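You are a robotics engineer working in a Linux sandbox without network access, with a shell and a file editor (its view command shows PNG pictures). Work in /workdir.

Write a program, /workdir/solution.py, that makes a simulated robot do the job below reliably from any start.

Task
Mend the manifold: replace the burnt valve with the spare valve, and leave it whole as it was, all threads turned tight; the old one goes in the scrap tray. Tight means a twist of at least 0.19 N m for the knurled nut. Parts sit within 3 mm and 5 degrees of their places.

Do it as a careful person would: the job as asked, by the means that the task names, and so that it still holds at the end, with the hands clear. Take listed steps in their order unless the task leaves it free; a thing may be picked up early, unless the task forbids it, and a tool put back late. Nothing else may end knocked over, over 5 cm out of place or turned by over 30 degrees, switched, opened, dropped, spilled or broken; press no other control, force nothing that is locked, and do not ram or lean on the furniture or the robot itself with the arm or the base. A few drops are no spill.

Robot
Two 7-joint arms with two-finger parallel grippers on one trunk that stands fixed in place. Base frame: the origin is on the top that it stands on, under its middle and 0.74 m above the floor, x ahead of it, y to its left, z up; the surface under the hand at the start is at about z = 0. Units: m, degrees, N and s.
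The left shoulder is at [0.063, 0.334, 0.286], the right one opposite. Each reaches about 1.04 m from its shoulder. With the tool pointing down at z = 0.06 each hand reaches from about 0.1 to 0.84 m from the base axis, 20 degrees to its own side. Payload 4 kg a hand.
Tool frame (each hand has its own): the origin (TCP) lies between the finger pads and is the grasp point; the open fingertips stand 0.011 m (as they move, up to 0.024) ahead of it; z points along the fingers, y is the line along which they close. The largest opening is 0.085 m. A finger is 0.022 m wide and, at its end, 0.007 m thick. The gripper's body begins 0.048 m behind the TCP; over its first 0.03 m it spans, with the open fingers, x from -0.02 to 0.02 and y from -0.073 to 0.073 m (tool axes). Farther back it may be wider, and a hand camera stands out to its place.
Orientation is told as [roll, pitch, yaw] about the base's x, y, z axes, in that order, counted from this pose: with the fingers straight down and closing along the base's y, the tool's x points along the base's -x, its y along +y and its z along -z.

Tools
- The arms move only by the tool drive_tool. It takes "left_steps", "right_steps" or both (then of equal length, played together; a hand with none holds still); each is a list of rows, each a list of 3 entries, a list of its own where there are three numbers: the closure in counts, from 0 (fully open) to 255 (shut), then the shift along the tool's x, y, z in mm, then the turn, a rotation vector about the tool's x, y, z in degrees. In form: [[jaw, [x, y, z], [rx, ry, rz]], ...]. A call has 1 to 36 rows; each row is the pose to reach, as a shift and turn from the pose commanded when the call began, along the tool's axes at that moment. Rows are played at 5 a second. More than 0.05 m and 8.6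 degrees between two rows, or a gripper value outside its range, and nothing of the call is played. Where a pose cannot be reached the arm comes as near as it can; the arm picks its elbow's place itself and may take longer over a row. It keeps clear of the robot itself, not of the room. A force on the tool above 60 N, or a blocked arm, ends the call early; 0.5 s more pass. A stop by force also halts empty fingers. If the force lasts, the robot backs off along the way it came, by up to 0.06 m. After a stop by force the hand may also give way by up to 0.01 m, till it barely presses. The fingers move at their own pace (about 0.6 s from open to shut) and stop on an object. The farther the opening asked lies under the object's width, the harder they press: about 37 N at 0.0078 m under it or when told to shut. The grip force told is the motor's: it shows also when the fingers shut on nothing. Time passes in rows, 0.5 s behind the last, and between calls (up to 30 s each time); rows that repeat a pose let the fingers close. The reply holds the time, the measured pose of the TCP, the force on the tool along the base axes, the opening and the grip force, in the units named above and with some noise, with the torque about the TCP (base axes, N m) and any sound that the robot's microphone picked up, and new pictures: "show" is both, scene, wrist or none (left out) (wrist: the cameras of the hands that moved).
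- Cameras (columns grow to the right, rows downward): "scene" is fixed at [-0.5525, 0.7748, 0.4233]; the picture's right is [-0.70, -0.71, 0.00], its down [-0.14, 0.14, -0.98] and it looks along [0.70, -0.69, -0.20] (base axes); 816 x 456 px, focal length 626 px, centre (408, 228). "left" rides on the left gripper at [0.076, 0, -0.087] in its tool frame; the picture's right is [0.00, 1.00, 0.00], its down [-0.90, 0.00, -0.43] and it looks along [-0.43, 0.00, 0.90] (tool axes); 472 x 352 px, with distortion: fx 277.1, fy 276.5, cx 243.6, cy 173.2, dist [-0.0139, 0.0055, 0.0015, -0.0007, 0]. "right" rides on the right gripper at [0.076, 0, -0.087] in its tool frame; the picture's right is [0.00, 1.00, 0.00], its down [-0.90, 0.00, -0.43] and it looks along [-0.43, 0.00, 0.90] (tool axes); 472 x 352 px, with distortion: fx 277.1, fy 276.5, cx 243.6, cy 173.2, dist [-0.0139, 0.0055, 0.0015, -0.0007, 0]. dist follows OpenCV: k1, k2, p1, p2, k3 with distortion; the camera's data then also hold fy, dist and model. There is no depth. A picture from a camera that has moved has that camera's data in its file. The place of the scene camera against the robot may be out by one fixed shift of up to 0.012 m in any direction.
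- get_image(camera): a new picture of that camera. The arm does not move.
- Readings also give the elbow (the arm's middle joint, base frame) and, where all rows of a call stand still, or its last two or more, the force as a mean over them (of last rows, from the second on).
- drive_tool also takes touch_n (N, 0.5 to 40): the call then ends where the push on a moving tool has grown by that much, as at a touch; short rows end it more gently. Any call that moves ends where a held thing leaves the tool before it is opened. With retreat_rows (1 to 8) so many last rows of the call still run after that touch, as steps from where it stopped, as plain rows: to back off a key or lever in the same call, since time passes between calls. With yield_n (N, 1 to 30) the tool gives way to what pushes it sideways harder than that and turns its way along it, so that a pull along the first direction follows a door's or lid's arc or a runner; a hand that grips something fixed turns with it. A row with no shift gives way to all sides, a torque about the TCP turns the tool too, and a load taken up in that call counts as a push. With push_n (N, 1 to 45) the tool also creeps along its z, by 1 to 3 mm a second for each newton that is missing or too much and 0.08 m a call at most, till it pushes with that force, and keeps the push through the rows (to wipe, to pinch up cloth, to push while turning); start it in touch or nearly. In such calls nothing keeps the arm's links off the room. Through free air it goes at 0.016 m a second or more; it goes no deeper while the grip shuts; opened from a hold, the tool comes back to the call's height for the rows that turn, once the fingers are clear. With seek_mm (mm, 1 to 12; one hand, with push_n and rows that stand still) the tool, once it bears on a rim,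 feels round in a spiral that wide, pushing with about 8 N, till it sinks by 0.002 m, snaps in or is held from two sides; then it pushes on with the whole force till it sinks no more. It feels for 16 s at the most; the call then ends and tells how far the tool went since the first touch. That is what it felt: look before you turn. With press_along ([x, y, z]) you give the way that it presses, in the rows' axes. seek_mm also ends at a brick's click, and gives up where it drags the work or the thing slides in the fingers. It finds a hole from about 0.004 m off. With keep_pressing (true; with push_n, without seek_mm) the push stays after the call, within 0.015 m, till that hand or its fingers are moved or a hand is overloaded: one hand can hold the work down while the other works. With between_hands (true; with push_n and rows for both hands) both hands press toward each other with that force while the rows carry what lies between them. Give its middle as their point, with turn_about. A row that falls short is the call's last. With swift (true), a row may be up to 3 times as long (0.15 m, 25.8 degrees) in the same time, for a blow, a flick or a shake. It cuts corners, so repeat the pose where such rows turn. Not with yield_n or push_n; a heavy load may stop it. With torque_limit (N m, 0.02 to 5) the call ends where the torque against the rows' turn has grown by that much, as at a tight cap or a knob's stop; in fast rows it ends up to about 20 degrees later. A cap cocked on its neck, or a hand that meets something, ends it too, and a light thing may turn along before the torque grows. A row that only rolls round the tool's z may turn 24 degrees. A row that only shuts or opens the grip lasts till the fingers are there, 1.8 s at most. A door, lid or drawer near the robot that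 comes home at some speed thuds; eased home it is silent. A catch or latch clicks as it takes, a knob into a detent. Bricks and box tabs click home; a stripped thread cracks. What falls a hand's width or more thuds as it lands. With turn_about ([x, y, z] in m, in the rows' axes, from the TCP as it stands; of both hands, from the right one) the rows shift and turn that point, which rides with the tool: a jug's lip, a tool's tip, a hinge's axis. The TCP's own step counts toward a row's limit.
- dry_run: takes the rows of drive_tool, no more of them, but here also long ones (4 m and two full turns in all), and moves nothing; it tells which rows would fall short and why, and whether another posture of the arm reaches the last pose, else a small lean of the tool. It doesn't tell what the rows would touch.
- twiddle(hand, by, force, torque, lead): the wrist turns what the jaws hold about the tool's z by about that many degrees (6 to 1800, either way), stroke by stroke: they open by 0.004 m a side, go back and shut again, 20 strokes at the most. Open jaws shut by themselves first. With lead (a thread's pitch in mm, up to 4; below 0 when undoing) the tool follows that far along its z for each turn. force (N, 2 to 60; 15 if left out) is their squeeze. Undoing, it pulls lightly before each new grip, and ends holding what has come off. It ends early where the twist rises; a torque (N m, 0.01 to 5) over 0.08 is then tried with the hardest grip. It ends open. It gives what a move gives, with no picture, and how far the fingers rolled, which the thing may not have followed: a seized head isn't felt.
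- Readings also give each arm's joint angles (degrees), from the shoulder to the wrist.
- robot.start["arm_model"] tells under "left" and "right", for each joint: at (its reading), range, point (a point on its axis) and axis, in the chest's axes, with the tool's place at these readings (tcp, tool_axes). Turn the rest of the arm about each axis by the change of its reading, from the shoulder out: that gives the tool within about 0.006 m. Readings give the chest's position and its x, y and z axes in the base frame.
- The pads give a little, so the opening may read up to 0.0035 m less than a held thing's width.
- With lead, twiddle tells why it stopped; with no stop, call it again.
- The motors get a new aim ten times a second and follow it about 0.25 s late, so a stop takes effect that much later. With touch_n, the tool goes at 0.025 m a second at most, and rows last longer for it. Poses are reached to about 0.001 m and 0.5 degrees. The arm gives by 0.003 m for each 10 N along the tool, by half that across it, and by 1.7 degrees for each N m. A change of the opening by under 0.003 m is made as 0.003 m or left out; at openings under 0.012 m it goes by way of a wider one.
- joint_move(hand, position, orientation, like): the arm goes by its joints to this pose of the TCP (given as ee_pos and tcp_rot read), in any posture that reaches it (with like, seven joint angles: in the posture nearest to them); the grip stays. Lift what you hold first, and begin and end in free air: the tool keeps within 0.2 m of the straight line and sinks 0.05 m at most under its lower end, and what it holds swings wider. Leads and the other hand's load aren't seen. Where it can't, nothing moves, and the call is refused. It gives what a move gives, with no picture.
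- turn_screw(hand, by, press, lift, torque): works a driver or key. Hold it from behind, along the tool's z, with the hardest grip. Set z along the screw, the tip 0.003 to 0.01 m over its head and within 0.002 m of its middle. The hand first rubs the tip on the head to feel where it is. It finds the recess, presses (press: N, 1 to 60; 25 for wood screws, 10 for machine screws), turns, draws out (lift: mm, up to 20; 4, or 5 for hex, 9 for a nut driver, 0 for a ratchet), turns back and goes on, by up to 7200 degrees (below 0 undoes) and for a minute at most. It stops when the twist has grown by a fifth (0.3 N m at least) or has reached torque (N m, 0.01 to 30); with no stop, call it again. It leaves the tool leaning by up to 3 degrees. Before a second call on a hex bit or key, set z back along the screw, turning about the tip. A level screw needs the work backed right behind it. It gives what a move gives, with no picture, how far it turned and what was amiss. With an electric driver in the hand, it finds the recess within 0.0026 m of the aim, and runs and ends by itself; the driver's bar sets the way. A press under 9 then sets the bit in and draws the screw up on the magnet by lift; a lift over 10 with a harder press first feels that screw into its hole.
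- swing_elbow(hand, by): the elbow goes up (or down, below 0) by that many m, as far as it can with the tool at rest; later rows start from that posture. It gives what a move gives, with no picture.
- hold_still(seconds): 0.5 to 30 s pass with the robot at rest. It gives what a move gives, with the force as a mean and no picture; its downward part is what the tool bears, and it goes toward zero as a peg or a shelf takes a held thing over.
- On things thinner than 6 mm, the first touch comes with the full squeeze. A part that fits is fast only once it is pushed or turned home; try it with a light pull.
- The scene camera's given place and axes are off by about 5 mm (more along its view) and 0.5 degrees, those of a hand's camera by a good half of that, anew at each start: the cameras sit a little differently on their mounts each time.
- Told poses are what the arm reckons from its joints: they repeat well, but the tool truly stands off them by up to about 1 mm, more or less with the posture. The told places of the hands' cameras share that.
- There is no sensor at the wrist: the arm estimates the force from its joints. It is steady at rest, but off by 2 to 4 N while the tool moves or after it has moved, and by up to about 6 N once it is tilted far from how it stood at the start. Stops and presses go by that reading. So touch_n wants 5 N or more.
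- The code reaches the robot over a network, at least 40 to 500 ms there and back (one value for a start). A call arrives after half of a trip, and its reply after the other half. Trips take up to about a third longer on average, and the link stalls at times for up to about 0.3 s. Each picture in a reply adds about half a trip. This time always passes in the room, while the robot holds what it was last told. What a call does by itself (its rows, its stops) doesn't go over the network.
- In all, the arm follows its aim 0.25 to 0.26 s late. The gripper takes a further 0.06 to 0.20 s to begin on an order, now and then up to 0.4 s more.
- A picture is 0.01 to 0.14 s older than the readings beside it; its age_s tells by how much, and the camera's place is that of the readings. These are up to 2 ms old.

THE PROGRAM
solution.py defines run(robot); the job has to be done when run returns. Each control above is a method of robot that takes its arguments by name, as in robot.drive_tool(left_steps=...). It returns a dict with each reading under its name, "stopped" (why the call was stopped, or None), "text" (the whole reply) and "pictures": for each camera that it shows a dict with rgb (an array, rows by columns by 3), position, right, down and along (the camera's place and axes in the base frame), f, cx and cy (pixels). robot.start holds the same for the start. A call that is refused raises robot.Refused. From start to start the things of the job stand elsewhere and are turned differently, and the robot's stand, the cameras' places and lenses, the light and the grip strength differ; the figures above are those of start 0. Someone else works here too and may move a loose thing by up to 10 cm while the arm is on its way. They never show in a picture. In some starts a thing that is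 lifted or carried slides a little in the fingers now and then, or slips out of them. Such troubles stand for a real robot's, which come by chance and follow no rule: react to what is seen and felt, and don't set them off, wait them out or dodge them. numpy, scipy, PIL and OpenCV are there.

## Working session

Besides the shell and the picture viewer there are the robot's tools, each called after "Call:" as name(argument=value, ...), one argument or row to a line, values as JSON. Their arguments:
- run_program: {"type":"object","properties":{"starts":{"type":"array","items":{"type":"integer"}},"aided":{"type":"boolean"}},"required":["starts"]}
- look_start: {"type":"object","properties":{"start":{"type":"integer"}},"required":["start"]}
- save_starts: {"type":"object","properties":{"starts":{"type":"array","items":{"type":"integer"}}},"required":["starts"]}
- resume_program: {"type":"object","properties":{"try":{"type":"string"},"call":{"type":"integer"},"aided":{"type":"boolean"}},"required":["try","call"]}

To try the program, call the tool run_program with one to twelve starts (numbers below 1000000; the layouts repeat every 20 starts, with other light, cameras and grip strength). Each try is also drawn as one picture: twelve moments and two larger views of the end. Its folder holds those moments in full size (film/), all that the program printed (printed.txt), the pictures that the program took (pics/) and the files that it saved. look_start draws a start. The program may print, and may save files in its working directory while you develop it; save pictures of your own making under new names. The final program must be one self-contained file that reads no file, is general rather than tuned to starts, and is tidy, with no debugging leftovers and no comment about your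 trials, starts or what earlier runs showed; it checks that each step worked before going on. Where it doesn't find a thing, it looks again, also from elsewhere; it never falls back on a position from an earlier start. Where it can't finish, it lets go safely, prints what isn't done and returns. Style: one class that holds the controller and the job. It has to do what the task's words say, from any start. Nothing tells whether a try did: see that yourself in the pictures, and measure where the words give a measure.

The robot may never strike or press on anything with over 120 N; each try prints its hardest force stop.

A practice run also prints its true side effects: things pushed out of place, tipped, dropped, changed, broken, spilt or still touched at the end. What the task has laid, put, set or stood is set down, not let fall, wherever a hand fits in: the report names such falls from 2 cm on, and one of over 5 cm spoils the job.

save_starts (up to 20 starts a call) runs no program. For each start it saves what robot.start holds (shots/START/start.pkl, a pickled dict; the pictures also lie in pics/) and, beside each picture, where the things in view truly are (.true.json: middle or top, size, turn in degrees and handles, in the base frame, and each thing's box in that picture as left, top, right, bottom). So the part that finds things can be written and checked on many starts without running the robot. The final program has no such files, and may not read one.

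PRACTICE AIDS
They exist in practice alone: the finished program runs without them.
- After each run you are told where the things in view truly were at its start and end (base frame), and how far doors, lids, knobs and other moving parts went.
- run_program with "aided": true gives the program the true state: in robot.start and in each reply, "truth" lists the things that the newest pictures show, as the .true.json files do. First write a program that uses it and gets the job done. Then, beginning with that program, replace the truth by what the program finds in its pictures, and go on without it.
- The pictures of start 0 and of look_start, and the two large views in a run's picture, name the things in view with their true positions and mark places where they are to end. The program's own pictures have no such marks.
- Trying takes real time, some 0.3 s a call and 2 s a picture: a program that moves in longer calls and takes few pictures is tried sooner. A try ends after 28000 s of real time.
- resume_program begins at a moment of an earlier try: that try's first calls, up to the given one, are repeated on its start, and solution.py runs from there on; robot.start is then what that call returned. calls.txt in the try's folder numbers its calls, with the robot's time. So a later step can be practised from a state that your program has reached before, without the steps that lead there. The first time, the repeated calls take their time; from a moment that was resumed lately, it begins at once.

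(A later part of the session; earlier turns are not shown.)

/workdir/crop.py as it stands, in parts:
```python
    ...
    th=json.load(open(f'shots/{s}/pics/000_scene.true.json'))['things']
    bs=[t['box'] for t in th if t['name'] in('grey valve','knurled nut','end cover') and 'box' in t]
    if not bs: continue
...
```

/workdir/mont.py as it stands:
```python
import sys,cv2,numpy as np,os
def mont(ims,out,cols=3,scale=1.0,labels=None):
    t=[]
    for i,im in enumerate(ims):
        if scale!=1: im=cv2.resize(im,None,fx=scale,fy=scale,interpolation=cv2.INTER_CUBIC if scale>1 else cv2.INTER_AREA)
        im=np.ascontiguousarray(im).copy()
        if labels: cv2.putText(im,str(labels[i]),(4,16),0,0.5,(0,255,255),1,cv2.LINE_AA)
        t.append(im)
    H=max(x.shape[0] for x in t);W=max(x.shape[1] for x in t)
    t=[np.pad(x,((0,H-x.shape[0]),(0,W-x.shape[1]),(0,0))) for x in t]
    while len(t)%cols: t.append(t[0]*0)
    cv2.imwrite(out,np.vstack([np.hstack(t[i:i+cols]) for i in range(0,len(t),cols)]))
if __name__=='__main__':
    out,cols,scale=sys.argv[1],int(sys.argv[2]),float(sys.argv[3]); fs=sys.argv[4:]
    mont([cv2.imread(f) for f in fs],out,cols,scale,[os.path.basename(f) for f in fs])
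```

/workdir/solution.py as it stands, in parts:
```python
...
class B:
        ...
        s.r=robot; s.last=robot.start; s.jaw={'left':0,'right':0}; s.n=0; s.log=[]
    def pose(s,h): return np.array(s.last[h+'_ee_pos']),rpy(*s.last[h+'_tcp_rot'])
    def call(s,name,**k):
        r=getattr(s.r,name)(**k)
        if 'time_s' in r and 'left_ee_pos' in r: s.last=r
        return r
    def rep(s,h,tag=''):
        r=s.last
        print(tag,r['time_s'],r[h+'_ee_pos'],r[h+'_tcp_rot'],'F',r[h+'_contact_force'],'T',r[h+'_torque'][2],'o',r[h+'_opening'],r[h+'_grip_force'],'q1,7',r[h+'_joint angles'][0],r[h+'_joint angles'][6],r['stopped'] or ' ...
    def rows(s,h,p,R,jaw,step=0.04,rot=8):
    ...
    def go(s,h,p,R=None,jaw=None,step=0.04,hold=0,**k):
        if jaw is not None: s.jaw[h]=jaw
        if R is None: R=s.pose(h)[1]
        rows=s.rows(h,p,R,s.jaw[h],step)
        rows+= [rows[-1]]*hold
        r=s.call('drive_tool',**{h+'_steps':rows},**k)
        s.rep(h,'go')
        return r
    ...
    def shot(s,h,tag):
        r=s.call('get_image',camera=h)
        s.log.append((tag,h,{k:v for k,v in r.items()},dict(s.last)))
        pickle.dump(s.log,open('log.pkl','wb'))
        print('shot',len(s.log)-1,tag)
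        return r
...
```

```bash
cd /workdir; cut -c1-130 runs/005_start0/printed.txt | sed -n '1,40p'; cat > lg.py <<'E'
import pickle,sys,cv2
from mont import mont
L=pickle.load(open(sys.argv[1]+'/log.pkl','rb'))
tags=sys.argv[4:]
sel=[(i,l) for i,l in enumerate(L) if not tags or str(i) in tags or l[0] in tags]
mont([list(l[2]['pictures'].values())[0]['rgb'][...,::-1] for i,l in sel],'v/a.png',int(sys.argv[2]),float(sys.argv[3]),[f'{i} {l[0]}' for i,l in sel])
E
python3 lg.py runs/005_start0 4 1 cover grip0 lift0 down0 rods0 lift1 down1 rods1 lift2 down2 rods2 grip3 lift3 rods all 2>&1
```

```text
go 245.6 [0.2395, -0.1499, 0.1599] [0.2, -0.1, 89.7] F [0.3, 0.2, 0.2] T -0.31 o 0.0652 0.1 q1,7 42.5 -6.4  
go 246.4 [0.2408, -0.1501, 0.1601] [-0.2, 0.3, 90.2] F [-0.4, 0.0, 0.8] T -0.46 o 0.0652 0.0 q1,7 42.5 -7.0  
go 247.2 [0.2397, -0.1493, 0.16] [0.2, -0.1, 90.2] F [0.2, -0.4, 0.6] T -0.4 o 0.0652 0.0 q1,7 42.5 -6.8  
go 248.0 [0.2399, -0.1508, 0.1601] [0.2, -0.1, 90.2] F [1.0, -0.6, -0.6] T -0.31 o 0.0652 0.0 q1,7 42.7 -6.7  
shot 0 cover
still 249.1 [0.2399, -0.1507, 0.1602] [0.2, -0.1, 90.2] F [1.0, -0.5, -0.6] T -0.31 o 0.0652 0.0 q1,7 42.7 -6.7  
still 250.1 [0.24, -0.1507, 0.1602] [0.2, -0.1, 90.2] F [1.0, -0.6, -0.6] T -0.31 o 0.0652 0.1 q1,7 42.7 -6.7  
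still 251.1 [0.2399, -0.1507, 0.1602] [0.2, -0.1, 90.2] F [1.0, -0.5, -0.6] T -0.31 o 0.0652 0.0 q1,7 42.7 -6.7  
+.3 251.9 [0.2399, -0.1507, 0.1602] [0.2, -0.1, 90.2] F [1.0, -0.6, -0.6] T -0.31 o 0.0652 0.1 q1,7 42.7 -6.7  
+.3 252.7 [0.2399, -0.1507, 0.1602] [0.2, -0.1, 90.2] F [1.1, -0.5, -0.6] T -0.31 o 0.0652 0.0 q1,7 42.7 -6.7  
+.3 253.6 [0.2409, -0.1513, 0.16] [0.2, -0.1, 90.2] F [0.9, -0.8, -0.3] T -0.36 o 0.0652 0.1 q1,7 42.7 -6.6  
+.3 254.3 [0.2409, -0.1512, 0.16] [0.2, -0.1, 90.2] F [0.9, -0.8, -0.2] T -0.36 o 0.0652 0.0 q1,7 42.7 -6.7  
+.3 255.1 [0.2399, -0.1522, 0.1601] [0.2, -0.1, 90.2] F [1.5, -0.1, 0.6] T -0.33 o 0.0652 0.0 q1,7 42.8 -6.7  
-.3 255.9 [0.2399, -0.1521, 0.1599] [0.2, -0.1, 90.2] F [1.6, -0.1, 0.7] T -0.33 o 0.0652 0.0 q1,7 42.8 -6.7  
-.3 256.7 [0.2411, -0.1521, 0.1601] [0.2, -0.1, 90.3] F [1.5, -0.2, 1.6] T -0.37 o 0.0652 0.1 q1,7 42.7 -6.6  
-.3 257.5 [0.2406, -0.152, 0.16] [0.2, -0.1, 90.2] F [1.9, 0.0, 1.1] T -0.39 o 0.0652 0.0 q1,7 42.8 -6.7  
-.3 258.3 [0.2421, -0.152, 0.16] [0.2, -0.1, 90.2] F [0.7, 0.2, 0.9] T -0.41 o 0.0652 0.1 q1,7 42.7 -6.5  
-.3 259.1 [0.2419, -0.152, 0.16] [0.2, -0.1, 90.2] F [0.7, 0.2, 0.9] T -0.41 o 0.0652 0.0 q1,7 42.7 -6.5  
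go 260.4 [0.2394, -0.1504, 0.1599] [-0.5, -0.1, 89.7] F [1.2, -0.3, 0.1] T -0.2 o 0.062 0.2 q1,7 43.1 -6.9  
go 261.4 [0.2399, -0.15, 0.1218] [-0.1, 0.2, 89.8] F [0.2, -0.4, 1.1] T -0.19 o 0.062 0.0 q1,7 43.5 -8.4  
go 262.1 [0.2403, -0.1495, 0.1219] [-0.1, 0.1, 90.2] F [1.0, -0.3, 1.5] T -0.2 o 0.062 0.1 q1,7 43.5 -8.6  
shot 1 pre0
grip 263.5 [0.2401, -0.1497, 0.123] [0.3, -0.1, 90.2] F [0.7, -0.8, 0.6] T -0.33 o 0.042 36.9 q1,7 43.4 -8.2  
shot 2 grip0
go 265.0 [0.2407, -0.1495, 0.16] [0.2, -0.1, 90.2] F [0.8, -0.5, -1.5] T -0.19 o 0.042 36.8 q1,7 42.8 -6.2  
shot 3 lift0
go 265.9 [0.2391, -0.1496, 0.1894] [0.2, -0.1, 90.2] F [0.7, -1.6, -2.1] T -0.28 o 0.042 36.6 q1,7 42.2 -5.6  
go 267.3 [0.3461, -0.2006, 0.1898] [0.1, 0.0, 90.2] F [0.9, -0.2, -2.2] T -0.2 o 0.042 37.3 q1,7 43.2 8.1  
shot 4 over0
go 268.9 [0.3443, -0.1997, 0.0411] [-0.2, 0.3, 89.7] F [0.4, -0.4, -0.9] T -0.14 o 0.042 37.2 q1,7 42.7 2.7  
go 270.6 [0.3447, -0.1993, 0.0272] [0.0, -0.1, 89.7] F [-0.1, -0.7, 1.0] T -0.07 o 0.042 37.1 q1,7 43.0 2.7 stopped in row 6 (left
grip 272.0 [0.3447, -0.1993, 0.0272] [0.0, -0.1, 89.7] F [-0.2, -0.6, 0.9] T -0.06 o 0.0624 0.1 q1,7 43.0 2.7  
go 273.0 [0.3454, -0.2005, 0.0708] [0.0, 0.0, 90.3] F [0.4, 0.7, -0.2] T -0.12 o 0.0624 0.0 q1,7 42.9 3.9  
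shot 5 down0
go 274.5 [0.3452, -0.2004, 0.1901] [0.0, 0.0, 90.2] F [0.4, -0.6, 0.4] T -0.23 o 0.0624 0.0 q1,7 43.2 7.8  
go 275.8 [0.24, -0.1493, 0.1695] [0.0, -0.1, 89.8] F [0.1, -1.2, 0.8] T -0.23 o 0.0624 0.0 q1,7 43.1 -5.2  
shot 6 rods0
go 276.8 [0.2393, -0.1501, 0.1597] [0.1, -0.2, 89.8] F [0.9, -0.6, 0.7] T -0.13 o 0.0624 0.1 q1,7 43.5 -5.6  
go 278.0 [0.2405, -0.15, 0.1057] [0.1, -0.1, 90.3] F [0.6, 0.1, -0.2] T -0.23 o 0.0624 0.0 q1,7 44.0 -9.1  
go 278.7 [0.2408, -0.1504, 0.1055] [-0.3, 0.3, 89.8] F [0.9, 0.7, -0.6] T -0.26 o 0.0624 0.1 q1,7 44.0 -9.1  
```

View /workdir/v/a.png

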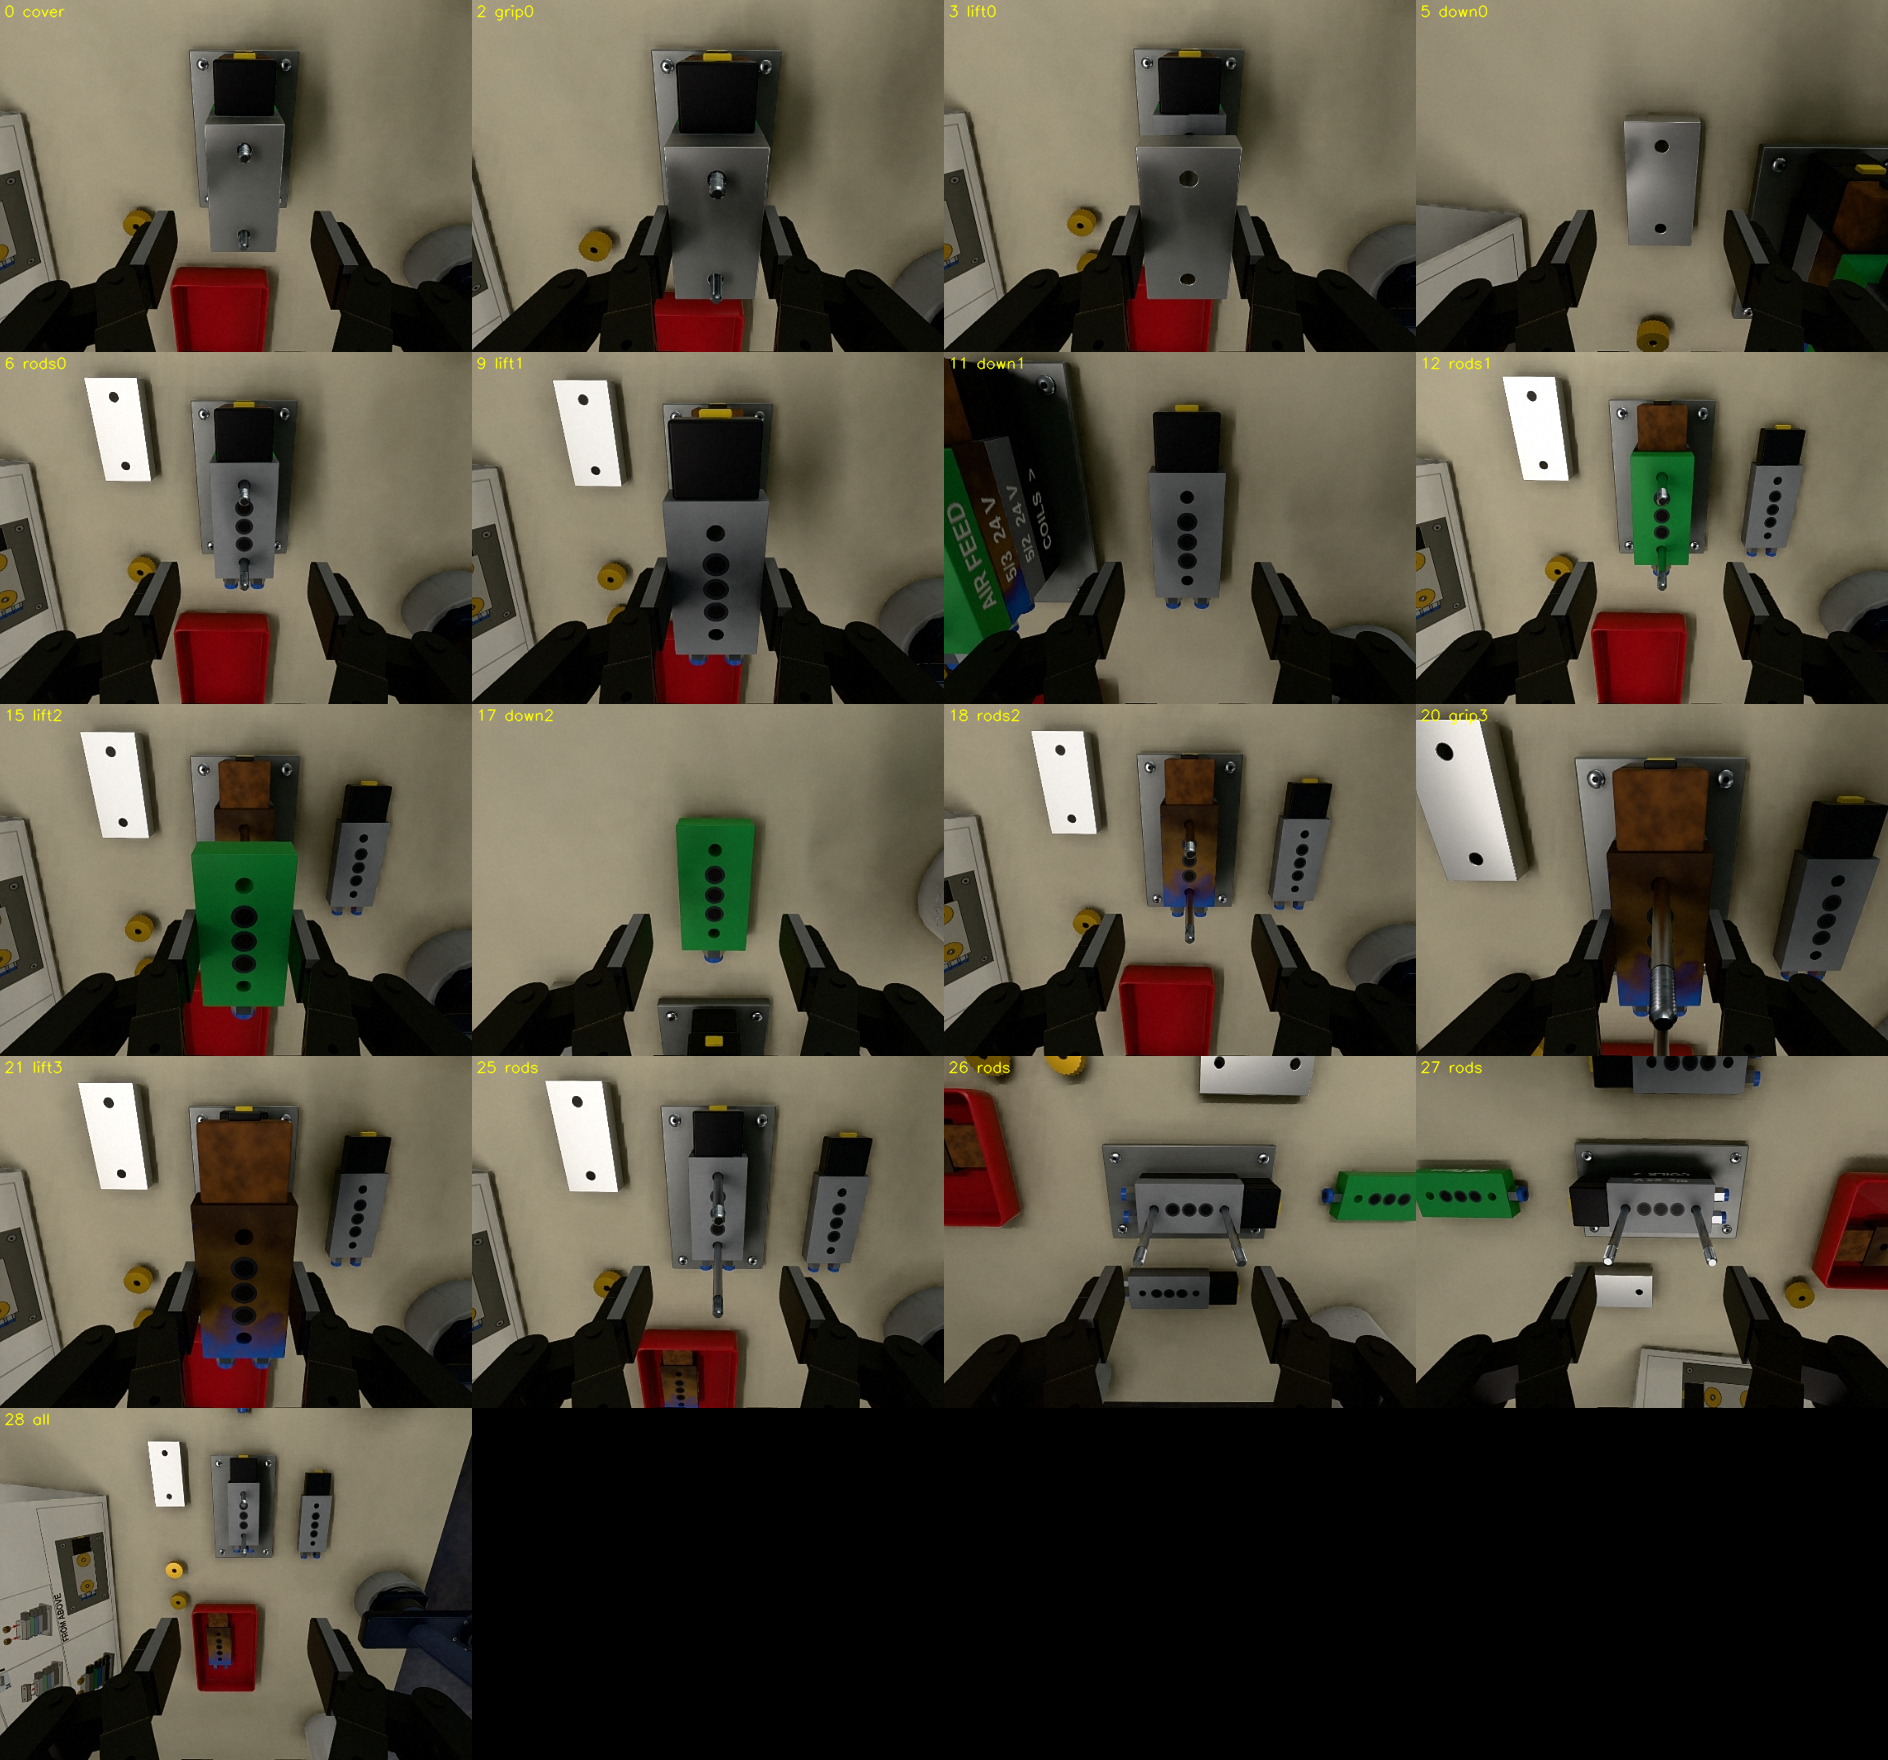

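```bash
cd /workdir; cat > geo.py <<'E'
import numpy as np, cv2, pickle
def load(run):
    return [(l[0],l[1],list(l[2]['pictures'].values())[0],l[3],l[2].get('truth')) for l in pickle.load(open(f'runs/{run}/log.pkl','rb'))]
def proj(p,P):
    R=np.array([p['right'],p['down'],p['along']]); c=(P-p['position'])@R.T
    x=c[...,0]/c[...,2];y=c[...,1]/c[...,2]; k1,k2,p1,p2,k3=p.get('dist',np.zeros(5))
    r2=x*x+y*y; g=1+k1*r2+k2*r2*r2
    return np.stack([p['f']*(x*g+2*p1*x*y+p2*(r2+2*x*x))+p['cx'],p.get('fy',p['f'])*(y*g+p1*(r2+2*y*y)+2*p2*x*y)+p['cy']],-1)
def rect(p,c,z,hx,hy,res=0.0002,grid=True):
    xs=np.arange(-hx,hx,res);ys=np.arange(-hy,hy,res)
    Y,X=np.meshgrid(ys,xs)
    uv=proj(p,np.stack([c[0]+X,c[1]+Y,np.full_like(X,z)],-1)).astype(np.float32)
    im=cv2.remap(p['rgb'],uv[...,0]-0.5,uv[...,1]-0.5,cv2.INTER_CUBIC)[...,::-1].copy()
    im=(255*(im/255.)**0.7).astype(np.uint8)
    if grid:
        for i in range(-100,101,10):
            for j in range(-100,101,10):
                cv2.circle(im,(int(round((j/1000+hy)/res)),int(round((i/1000+hx)/res))),2 if i==0 or j==0 else 1,(0,0,255),-1)
    return im
E
python3 -c "
from geo import *
from mont import mont
A=load('002_start0');C=load('005_start0');D=load('004_start0')
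M=(0.24,-0.15)
ims=[rect(A[4][2],M,0.129,0.05,0.09),rect(C[25][2],M,0.005,0.05,0.09),rect(C[11][2],(0.135,-0.13),0.017,0.05,0.09),rect(C[17][2],(0.24,-0.3295),0.017,0.05,0.09),rect(C[5][2],(0.345,-0.2),0.016,0.05,0.09),rect(C[26][2],M,0.005,0.05,0.09)]
mont(ims,'v/a.png',2)
def z(p,u,v,w=60): return cv2.resize(p['rgb'][v-w:v+w,u-w:u+w,::-1],None,fx=4,fy=4,interpolation=cv2.INTER_CUBIC)
ims=[z(C[20][2],245,290),z(C[2][2],245,190),z(C[2][2],245,280),z(C[26][2],290,180),z(A[4][2],245,75),z(D[0][2],245,235),z(D[2][2],245,190),z(C[27][2],290,180)]
mont([(255*(i/255.)**0.7).astype(np.uint8) for i in ims],'v/b.png',4)
"
```

```text
(no output)
```

View /workdir/v/a.png

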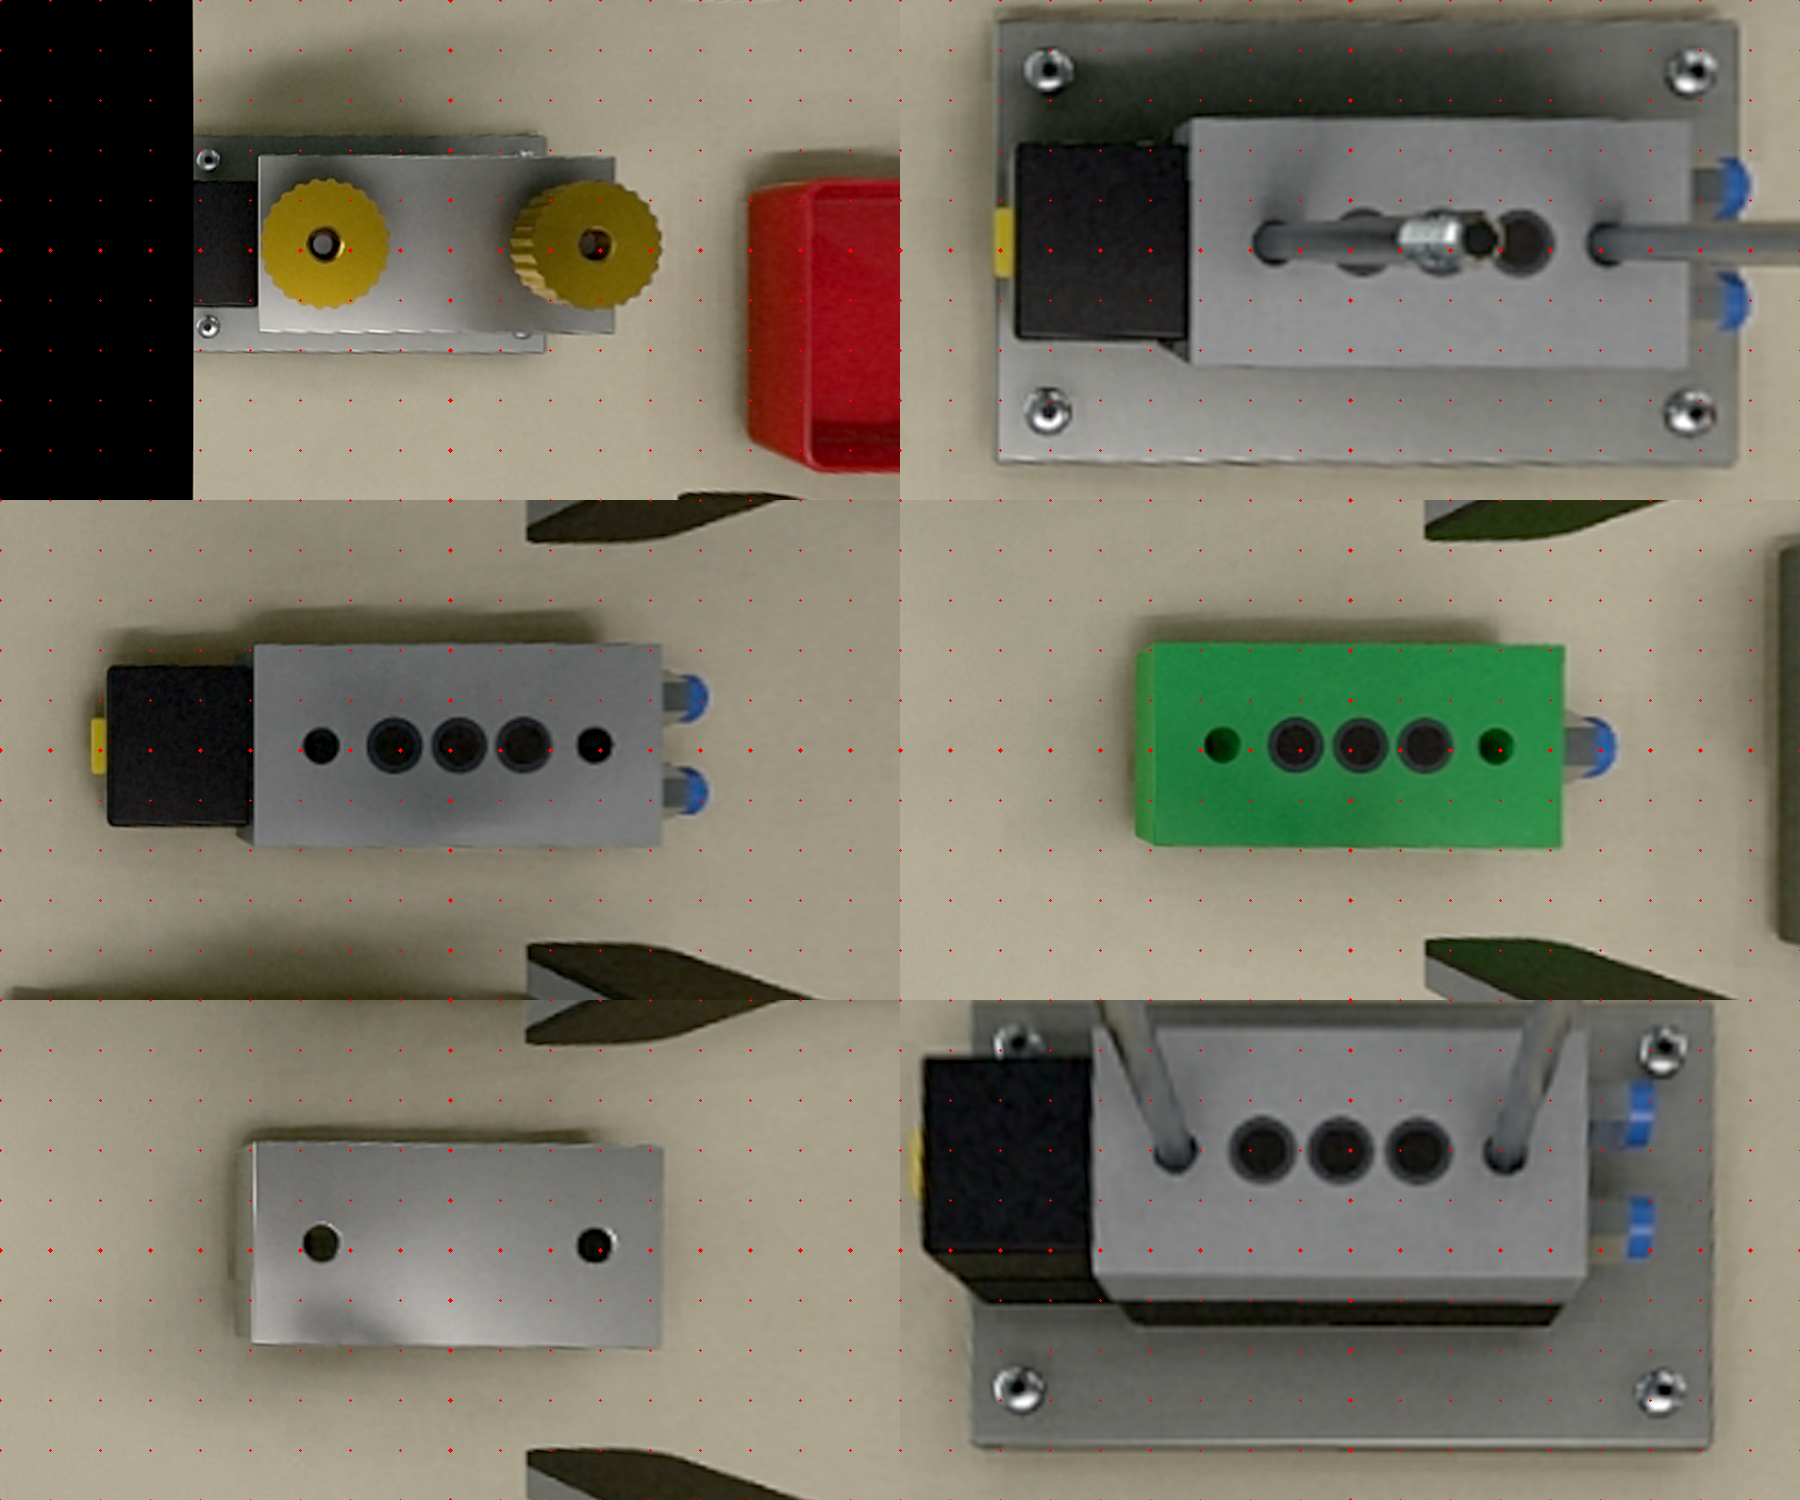

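View /workdir/v/b.png

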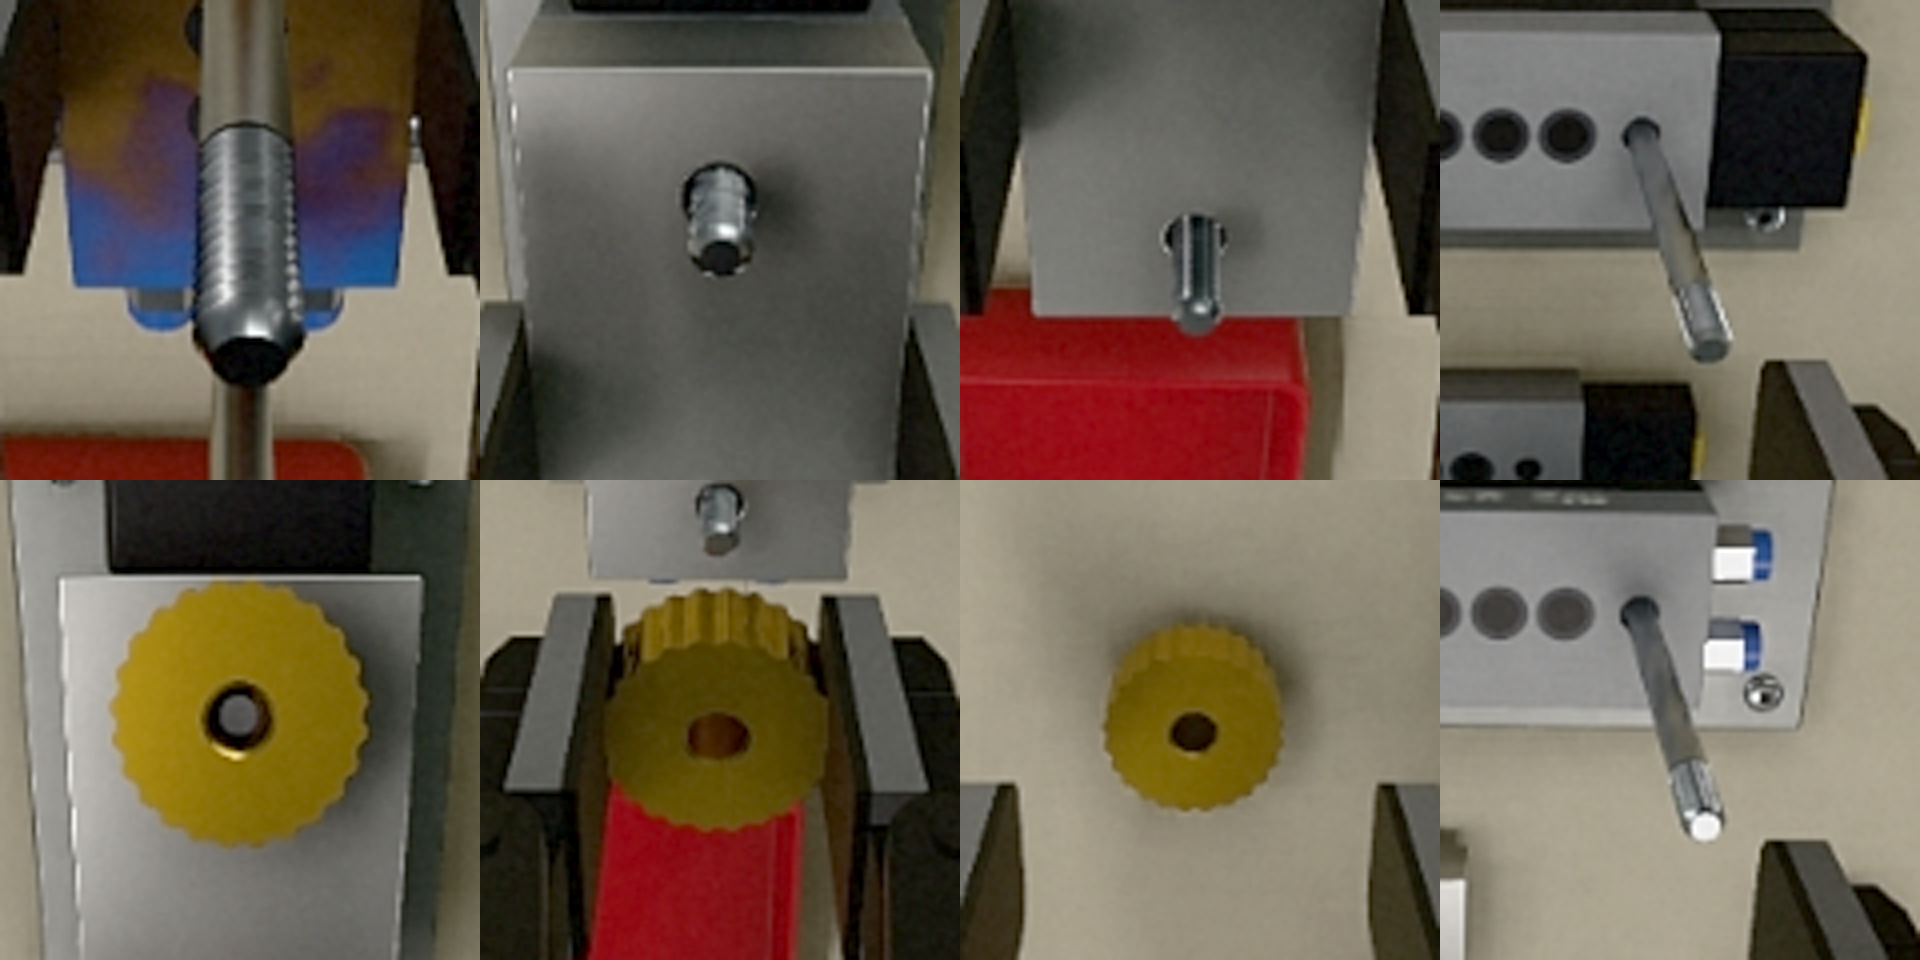

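```bash
cd /workdir; cat > aid.py <<'E'
import numpy as np, cv2, pickle, time
from scipy.spatial.transform import Rotation as Rot
R0=np.diag([-1.,1.,-1.])
def rpy(r,p,y): return Rot.from_euler('xyz',[r,p,y],degrees=True).as_matrix()@R0
def down(yaw,lean=0): return rpy(0,0,yaw)@Rot.from_euler('y',lean,degrees=True).as_matrix()
BASE={'left':np.array([0.06,0.33]),'right':np.array([0.06,-0.33])}
def counts(w): return int(round(np.interp(w,[0,0.0184,0.0312,0.0423,0.0524,0.0684,0.0853],[255,200,160,128,100,50,0])))
class A:
    def __init__(s,robot):
        s.r=robot; s.last=robot.start; s.jaw={'left':0,'right':0}; s.log=[]; s.T={}
        s.cmd={h:s.pose(h) for h in s.jaw}; s.ncall=0
    def pose(s,h): return np.array(s.last[h+'_ee_pos']),rpy(*s.last[h+'_tcp_rot'])
    def call(s,name,**k):
        r=getattr(s.r,name)(**k); s.ncall+=1
        if 'left_ee_pos' in r: s.last=r
        return r
    def rep(s,h,tag=''):
        r=s.last
        ex={k:v for k,v in r.items() if not k.startswith(('left','right','chest','truth','pictures','text','stopped','time_s'))}
        print(s.ncall,tag,r['time_s'],r[h+'_ee_pos'],r[h+'_tcp_rot'],'F',r[h+'_contact_force'],'T',r[h+'_torque'][2],'o',r[h+'_opening'],r[h+'_grip_force'],'q',r[h+'_joint angles'][0],r[h+'_joint angles'][6],r['stopped'] or '',ex or '')
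    def wrap(s,h,p,yaw):
        d=p[:2]-BASE[h]; c=180+np.degrees(np.arctan2(d[1],d[0]))
        return c+(yaw-c+180)%360-180
    def yawof(s,R): return np.degrees(np.arctan2(-R[0,1],R[1,1]))
    def rows(s,h,p,R,step):
        p0,Ra=s.cmd[h]
        y0=s.wrap(h,p0,s.yawof(Ra)); y1=s.wrap(h,p,s.yawof(R))
        t0=Rot.from_matrix(down(y0).T@Ra).as_rotvec();t1=Rot.from_matrix(down(y1).T@R).as_rotvec()
        n=int(min(35,max(1,np.ceil(np.linalg.norm(p-p0)/step),np.ceil(np.hypot(y1-y0,np.degrees(np.linalg.norm(t1-t0)))/8.4))))
        rows=[];prev=np.zeros(3)
        for i in range(1,n+1):
            f=i/n; Ri=down(y0+f*(y1-y0))@Rot.from_rotvec(t0+f*(t1-t0)).as_matrix()
            w=Rot.from_matrix(Ra.T@Ri).as_rotvec(degrees=True)
            if np.linalg.norm(w-prev)>180: w=w*(1-360/np.linalg.norm(w))
            prev=w
            rows.append([s.jaw[h],(Ra.T@(p-p0)*1000*f).tolist(),w.tolist()])
        return rows
    def drive(s,h,rows,tag,**k):
        p0,Ra=s.cmd[h]
        r=s.call('drive_tool',**{h+'_steps':rows},**k)
        p1=p0+Ra@np.array(rows[-1][1])/1000; R1=Ra@Rot.from_rotvec(rows[-1][2],degrees=True).as_matrix()
        pm,Rm=s.pose(h)
        if r['stopped'] and 'row\'s line' in r['stopped'] and 'torque_limit' not in k:
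            d=(p1-p0)/np.linalg.norm(p1-p0); s.cmd[h]=(p0+d*((pm-p0)@d),R1)
        elif r['stopped'] or 'push_n' in k: s.cmd[h]=(pm,Rm)
        else: s.cmd[h]=(p1,R1)
        e=(pm-s.cmd[h][0])*1000
        s.rep(h,tag+' e%s'%np.round(e,1))
        return r
    def go(s,h,p,R=None,w=None,step=0.04,**k):
        if w is not None: s.jaw[h]=counts(w)
        if R is None: R=s.cmd[h][1]
        return s.drive(h,s.rows(h,np.array(p,float),R,step),'go',**k)
    def ok(s,h,p,R):
        return 'every row' in s.call('dry_run',**{h+'_steps':s.rows(h,np.array(p,float),R,0.04)})['text']
    def fine(s,h,p):
        for i in range(3):
            e=p-s.pose(h)[0]; e[2]=0
            if np.linalg.norm(e)<0.0005: break
            s.go(h,s.cmd[h][0]+0.8*e)
    def grip(s,h,w):
        s.jaw[h]=counts(w); return s.drive(h,[[s.jaw[h],[0,0,0],[0,0,0]]],'grip')
    def shot(s,h,tag):
        r=s.call('get_image',camera=h)
        s.log.append((tag,h,dict(r),dict(s.last)))
        if h!='scene':
            p,R=s.pose(h)
            for t in r['truth']:
                if 'centre' in t and np.linalg.norm(np.array(t['centre'])-p)<0.035 and s.jaw[h]==255: print('      held',tag,t['name'],np.round(R.T@(np.array(t['centre'])-p)*1000,1),t['yaw'],t['tilt'])
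        for t in r['truth']:
            if 'centre' in t:
                n=t['name']
                if n=='grey valve' and abs(t['centre'][2]-0.037)<0.002: continue
                if n=='knurled nut':
                    s.T.setdefault(n,[]); continue
                if n in s.T and np.linalg.norm(np.array(s.T[n]['centre'])-t['centre'])>0.004 and t['centre'][2]<0.02: print('      moved',n,s.T[n]['centre'],t['centre'],t['yaw'],t['tilt'])
                s.T[n]=t
        s.nuts=[np.array(t['centre']) for t in r['truth'] if t['name']=='knurled nut']
        s.truth=r['truth']
        return r
    def holes(s,n):
        t=s.T[n]; off={'end cover':0,'feed plate':0.006}.get(n,-0.0105); a=np.radians(t['yaw'])
        return np.array(t['centre'])+off*np.array([np.cos(a),np.sin(a),0]),t['yaw']
    def spot(s,rad):
        best=None
        obs=[(np.array(t['centre'][:2]),np.array(t['size'][:2])/2,t['yaw'],0.03 if t['foot_top_z'][1]>0.05 else 0) for n,t in s.T.items() if n!='knurled nut']
        obs+=[(s.M[:2],np.array([0.08,0.045]),-90,0.012),(np.zeros(2),np.array([0.07,0.06]),0,0.03),(BASE['right'],np.array([0.05,0.05]),0,0.06)]+[(q[:2],np.array(z),-90,0) for q,z in s.used]
        for x in np.arange(0.08,0.42,0.01):
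            for y in np.arange(-0.4,0.2,0.01):
                if not 0.27<np.linalg.norm(np.array([x,y])-BASE['left'])<0.69: continue
                pts=np.array([[x+i*0.045,y+j*rad] for i in(-1,0,1) for j in (-1.2,-.6,0,.5,1)])
                c=1
                for o,hs,yaw,m in obs:
                    a=np.radians(yaw); q=np.abs((pts-o)@np.array([[np.cos(a),-np.sin(a)],[np.sin(a),np.cos(a)]]))-hs
                    c=min(c,q.max(1).min()-m)
                sc=min(c,0.015)*30-np.hypot(x-s.M[0],y-s.M[1])
                if best is None or sc>best[0]: best=(sc,np.array([x,y,0]),c)
        print('spot',best); return best[1]
    def setdown(s,h,P,w,R):
        s.go(h,[P[0],P[1],0.18],R); s.shot(h,'carry')
        s.go(h,P+[0,0,0.036]); s.go(h,P+[0,0,0.015],step=0.004,touch_n=6)
        s.grip(h,w); s.go(h,P+[0,0,0.08]); s.shot(h,'left'); s.go(h,P+[0,0,0.18])
    def stroke(s,h,ang,back=True,**k):
        n=int(np.ceil(abs(ang)/24)); dz=ang/360
        rows=[[255,[0,0,0],[0,0,0]]]+[[255,[0,0,dz*i/n],[0,0,ang*i/n]] for i in range(1,n+1)]
        if back:
            j=counts(0.037); rows+=[rows[-1],[j]+rows[-1][1:]]+[[j,[0,0,dz],[0,0,ang*i/n]] for i in range(n-1,-1,-1)]
        s.jaw[h]=rows[-1][0]
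        return s.drive(h,rows,'stroke',**k)
    def pick(s,n,h='left'):
        for k in range(3):
            for j in range(3):
                P,yaw=s.holes(n); R=down(yaw+180)
                if not s.ok(h,[P[0],P[1],0.026],R): R=down(yaw)
                s.go(h,[P[0],P[1],0.18],R,w=0.06); s.shot(h,'see '+n)
                if np.linalg.norm(s.holes(n)[0]-P)<0.003: break
            s.go(h,[P[0],P[1],0.07]); s.shot(h,'near '+n)
            if np.linalg.norm(s.holes(n)[0]-P)>0.003: s.go(h,[P[0],P[1],0.18]); continue
            s.go(h,[P[0],P[1],0.026],step=0.02); s.grip(h,0); s.shot(h,'grip '+n)
            s.go(h,[P[0],P[1],0.18],step=0.03); s.shot(h,'lift '+n)
            if s.last[h+'_opening']>0.03: return
    def run(s):
        h='left'; R=down(90); s.used=[]
        p=s.pose(h)[0]; s.go(h,[p[0],p[1],max(p[2],0.33)]); 
        p=s.pose('right')[0]; s.go('right',[p[0],p[1],max(p[2],0.33)]); s.go('right',[0.36,-0.55,0.36]);s.shot('right','over')
        s.shot('scene','scene')
        s.go(h,[0.27,-0.05,0.35],R); s.shot(h,'over')
        M=s.M=np.array([*s.T['end cover']['centre'][:2],0])
        s.go(h,M+[0,-0.18,0.3],R); s.shot(h,'over')
        for yaw in (90,180,230,10): s.go(h,M+[0,0,0.19],down(yaw)); s.shot(h,'cal')
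        c=s.wrap(h,M,90); az=np.degrees(np.arctan2(*(M[:2]-BASE[h])[::-1])); y0=180+az-120
        spots=[]
        for dy in (0.028,-0.028):
            N=M+[0,dy,0]
            s.go(h,N+[0,0,0.18],down(y0),w=0.038); s.go(h,N+[0,0,0.139],step=0.02); s.shot(h,'nut')
            for i in range(9): s.stroke(h,-240)
            s.stroke(h,-110,False)
            s.go(h,s.cmd[h][0]+[0,0,0.004]); s.go(h,N+[0,0,0.18],step=0.012); s.shot(h,'lift nut')
            P=s.spot(0.02); spots.append(P); s.used.append((P,(0.015,0.015)))
            if s.last[h+'_opening']>0.02: s.setdown(h,P,0.04,R)
        for n,zb in (('end cover',0.096),('grey valve',0.0795),('feed plate',0.0625),('burnt valve',0.0455)):
            s.go(h,M+[0,0,0.18],R,w=0.058); s.shot(h,'top '+n)
            s.go(h,M+[0,0,zb+0.026],step=0.025); s.grip(h,0); s.shot(h,'grip '+n)
            s.go(h,M+[0,0,0.18],step=0.015); s.shot(h,'lift '+n)
            P=s.spot(0.06) if n!='burnt valve' else np.array([*s.T['scrap tray']['centre'][:2],0.004])+[0.005,0,0]
            Rr=R
            if n=='burnt valve' and not s.ok(h,P+[0,0,0.026],R): Rr=down(90,8); print('LEAN',s.ok(h,P+[0,0,0.026],Rr))
            if s.last[h+'_opening']>0.02: s.setdown(h,P,0.052,Rr)
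        P,yaw=s.holes('spare valve')
        print('reach',[(hh,a,l,s.ok(hh,[P[0],P[1],0.026],down(yaw+a,l))) for hh in('left','right') for a in (0,180) for l in (0,-20,20)])
        if not(s.ok(h,[P[0],P[1],0.026],down(yaw)) or s.ok(h,[P[0],P[1],0.026],down(yaw+180))): 
            s.go(h,[0.27,0.1,0.3]); s.pick('spare valve','right'); s.setdown('right',s.spot(0.06),0.055,down(90)); s.go('right',[0.36,-0.55,0.36],down(0)); s.shot('scene','scene');s.go(h,M+[0,-0.1,0.3],R); s.shot(h,'over')
        for n,zb in (('spare valve',0.0455),('feed plate',0.0625),('grey valve',0.0795),('end cover',0.096)):
            s.pick(n)
            flip=np.cos(np.radians(s.T[n]['yaw']-s.yawof(s.pose(h)[1])))>0 and n!='end cover'
            Rr=down(270) if flip else R
            s.go(h,M+[0.055,0,0.17],Rr); s.shot(h,'side '+n)
            s.go(h,M+[0,0,0.16],Rr); s.shot(h,'above '+n)
            if s.last[h+'_opening']<0.03: return
            off=s.holes(n)[0]-s.pose(h)[0]; off[2]=0
            s.go(h,M-off+[0,0,0.154]); s.fine(h,M-off)
            r=s.go(h,s.cmd[h][0]-[0,0,0.02],step=0.003,touch_n=12)
            if r['stopped']: s.drive(h,[[255,[0,0,0],[0,0,0]]]*3,'seek',push_n=8,seek_mm=4)
            p=s.cmd[h][0]; s.go(h,[p[0],p[1],zb+0.02],step=0.005,touch_n=12); s.shot(h,'seat '+n)
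            s.grip(h,0.058); s.go(h,M+[0,0,0.18],step=0.025); s.shot(h,'done '+n)
        for dy,P in zip((-0.028,0.028),spots[::-1]):
            N=M+[0,dy,0]
            for k in range(3):
                s.go(h,[P[0],P[1],0.18],R,w=0.045); s.shot(h,'see nut')
                P=min([q for q in s.nuts if q[2]<0.03],key=lambda q:np.linalg.norm(q-P))
                s.go(h,[P[0],P[1],0.07]); s.shot(h,'near nut'); s.go(h,[P[0],P[1],0.027],step=0.02); s.grip(h,0); s.shot(h,'grip nut')
                s.go(h,[P[0],P[1],0.18],step=0.03)
                s.go(h,N+[0,0,0.18],down(y0+240)); s.shot(h,'above nut')
                if s.last[h+'_opening']>0.02: break
            off=min(s.nuts,key=lambda q:np.linalg.norm(q-s.pose(h)[0]))-s.pose(h)[0]; off[2]=0
            s.go(h,N-off+[0,0,0.155]); s.fine(h,N-off)
            r=s.go(h,s.cmd[h][0]-[0,0,0.016],step=0.003,touch_n=7); s.shot(h,'seat nut')
            for i in range(11):
                r=s.stroke(h,240,False,torque_limit=0.3)
                if i==0: s.shot(h,'started')
                if r['stopped']: break
                s.grip(h,0.037); s.drive(h,[[s.jaw[h],[0,0,0],[0,0,-24*j]] for j in range(1,11)],'back')
            s.call('hold_still',seconds=0.5); s.rep(h,'still'); s.grip(h,0.037); s.shot(h,'tight'); print(s.truth and [t for t in s.truth if 'nut' in t['name']])
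            s.go(h,N+[0,0,0.18])
        s.go(h,M+[0,0,0.25],R); s.shot(h,'end')
def run(robot):
    a=A(robot)
    try: a.run()
    finally: pickle.dump(a.log,open('log.pkl','wb')); print('END')
E
cp aid.py solution.py
```

```text
(no output)
```

Call:
run_program(
  starts=[1],
  aided=true,
)

```text
start 1: the program crashed; ended at 3 s after 3 calls; force stops 0; side effects: none; picture: runs/006_start1/film.png
truly, at the start (base frame, m): grey valve middle [0.24, -0.061, 0.037], turned -90.0 degrees; spare valve middle [0.233, -0.268, 0.009], turned 7.0 degrees; feed plate middle [0.24, -0.044, 0.07], turned -90.0 degrees; grey valve middle [0.24, -0.061, 0.087], turned -90.0 degrees; end cover middle [0.24, -0.05, 0.104], turned -90.0 degrees; knurled nut middle [0.24, -0.022, 0.12], turned -90.0 degrees; knurled nut middle [0.24, -0.078, 0.12], turned -90.0 degrees; burnt valve middle [0.24, -0.061, 0.053], turned -90.0 degrees; scrap tray top [0.27, 0.2, 0.004], turned -90.0 degrees; valve leaflet middle [0.586, -0.107, 0.133], turned -81.0 degrees; scrap tray middle [0.27, 0.2, 0.015], turned -90.0 degrees
truly, at the end (base frame, m): grey valve middle [0.24, -0.061, 0.037], turned -90.0 degrees; spare valve middle [0.233, -0.268, 0.009], turned 7.0 degrees; feed plate middle [0.24, -0.044, 0.07], turned -90.0 degrees; grey valve middle [0.24, -0.061, 0.087], turned -90.0 degrees; end cover middle [0.24, -0.05, 0.104], turned -90.0 degrees; knurled nut middle [0.24, -0.022, 0.12], turned -90.0 degrees; knurled nut middle [0.24, -0.078, 0.12], turned -90.0 degrees; burnt valve middle [0.24, -0.061, 0.053], turned -90.0 degrees; scrap tray top [0.27, 0.2, 0.004], turned -90.0 degrees; valve leaflet middle [0.586, -0.107, 0.133], turned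 -81.0 degrees; scrap tray middle [0.27, 0.2, 0.015], turned -90.0 degrees
1 go e[-0.1  0.2  0.1] 0.9 [0.4261, 0.173, 0.3499] [0.0, 0.0, 0.0] F [-0.2, -0.2, 0.6] T -0.02 o 0.0852 0.3 q -0.9 149.4  
2 go e[0. 0. 0.] 2.1 [0.3924, -0.2402, 0.3806] [0.1, -0.1, -0.1] F [0.0, 0.0, -0.1] T 0.03 o 0.0852 0.0 q -46.5 138.7  
END
Traceback (most recent call last):
  File "solution.py", line 188, in run
    try: a.run()
         ~~~~~^^
  File "solution.py", line 125, in run
    p=s.pose('right')[0]; s.go('right',[p[0],p[1],max(p[2],0.33)]); s.go('right',[0.36,-0.55,0.36]);s.shot('right','over')
                                                                    ~~~~^^^^^^^^^^^^^^^^^^^^^^^^^^^
  File "solution.py", line 53, in go
    return s.drive(h,s.rows(h,np.array(p,float),R,step),'go',**k)
           ~~~~~~~^^^^^^^^^^^^^^^^^^^^^^^^^^^^^^^^^^^^^^^^^^^^^^^
  File "solution.py", line 40, in drive
    r=s.call('drive_tool',**{h+'_steps':rows},**k)
  File "solution.py", line 14, in call
    r=getattr(s.r,name)(**k); s.ncall+=1
Refused: row 1 steps farther than a row can; nothing moved
```

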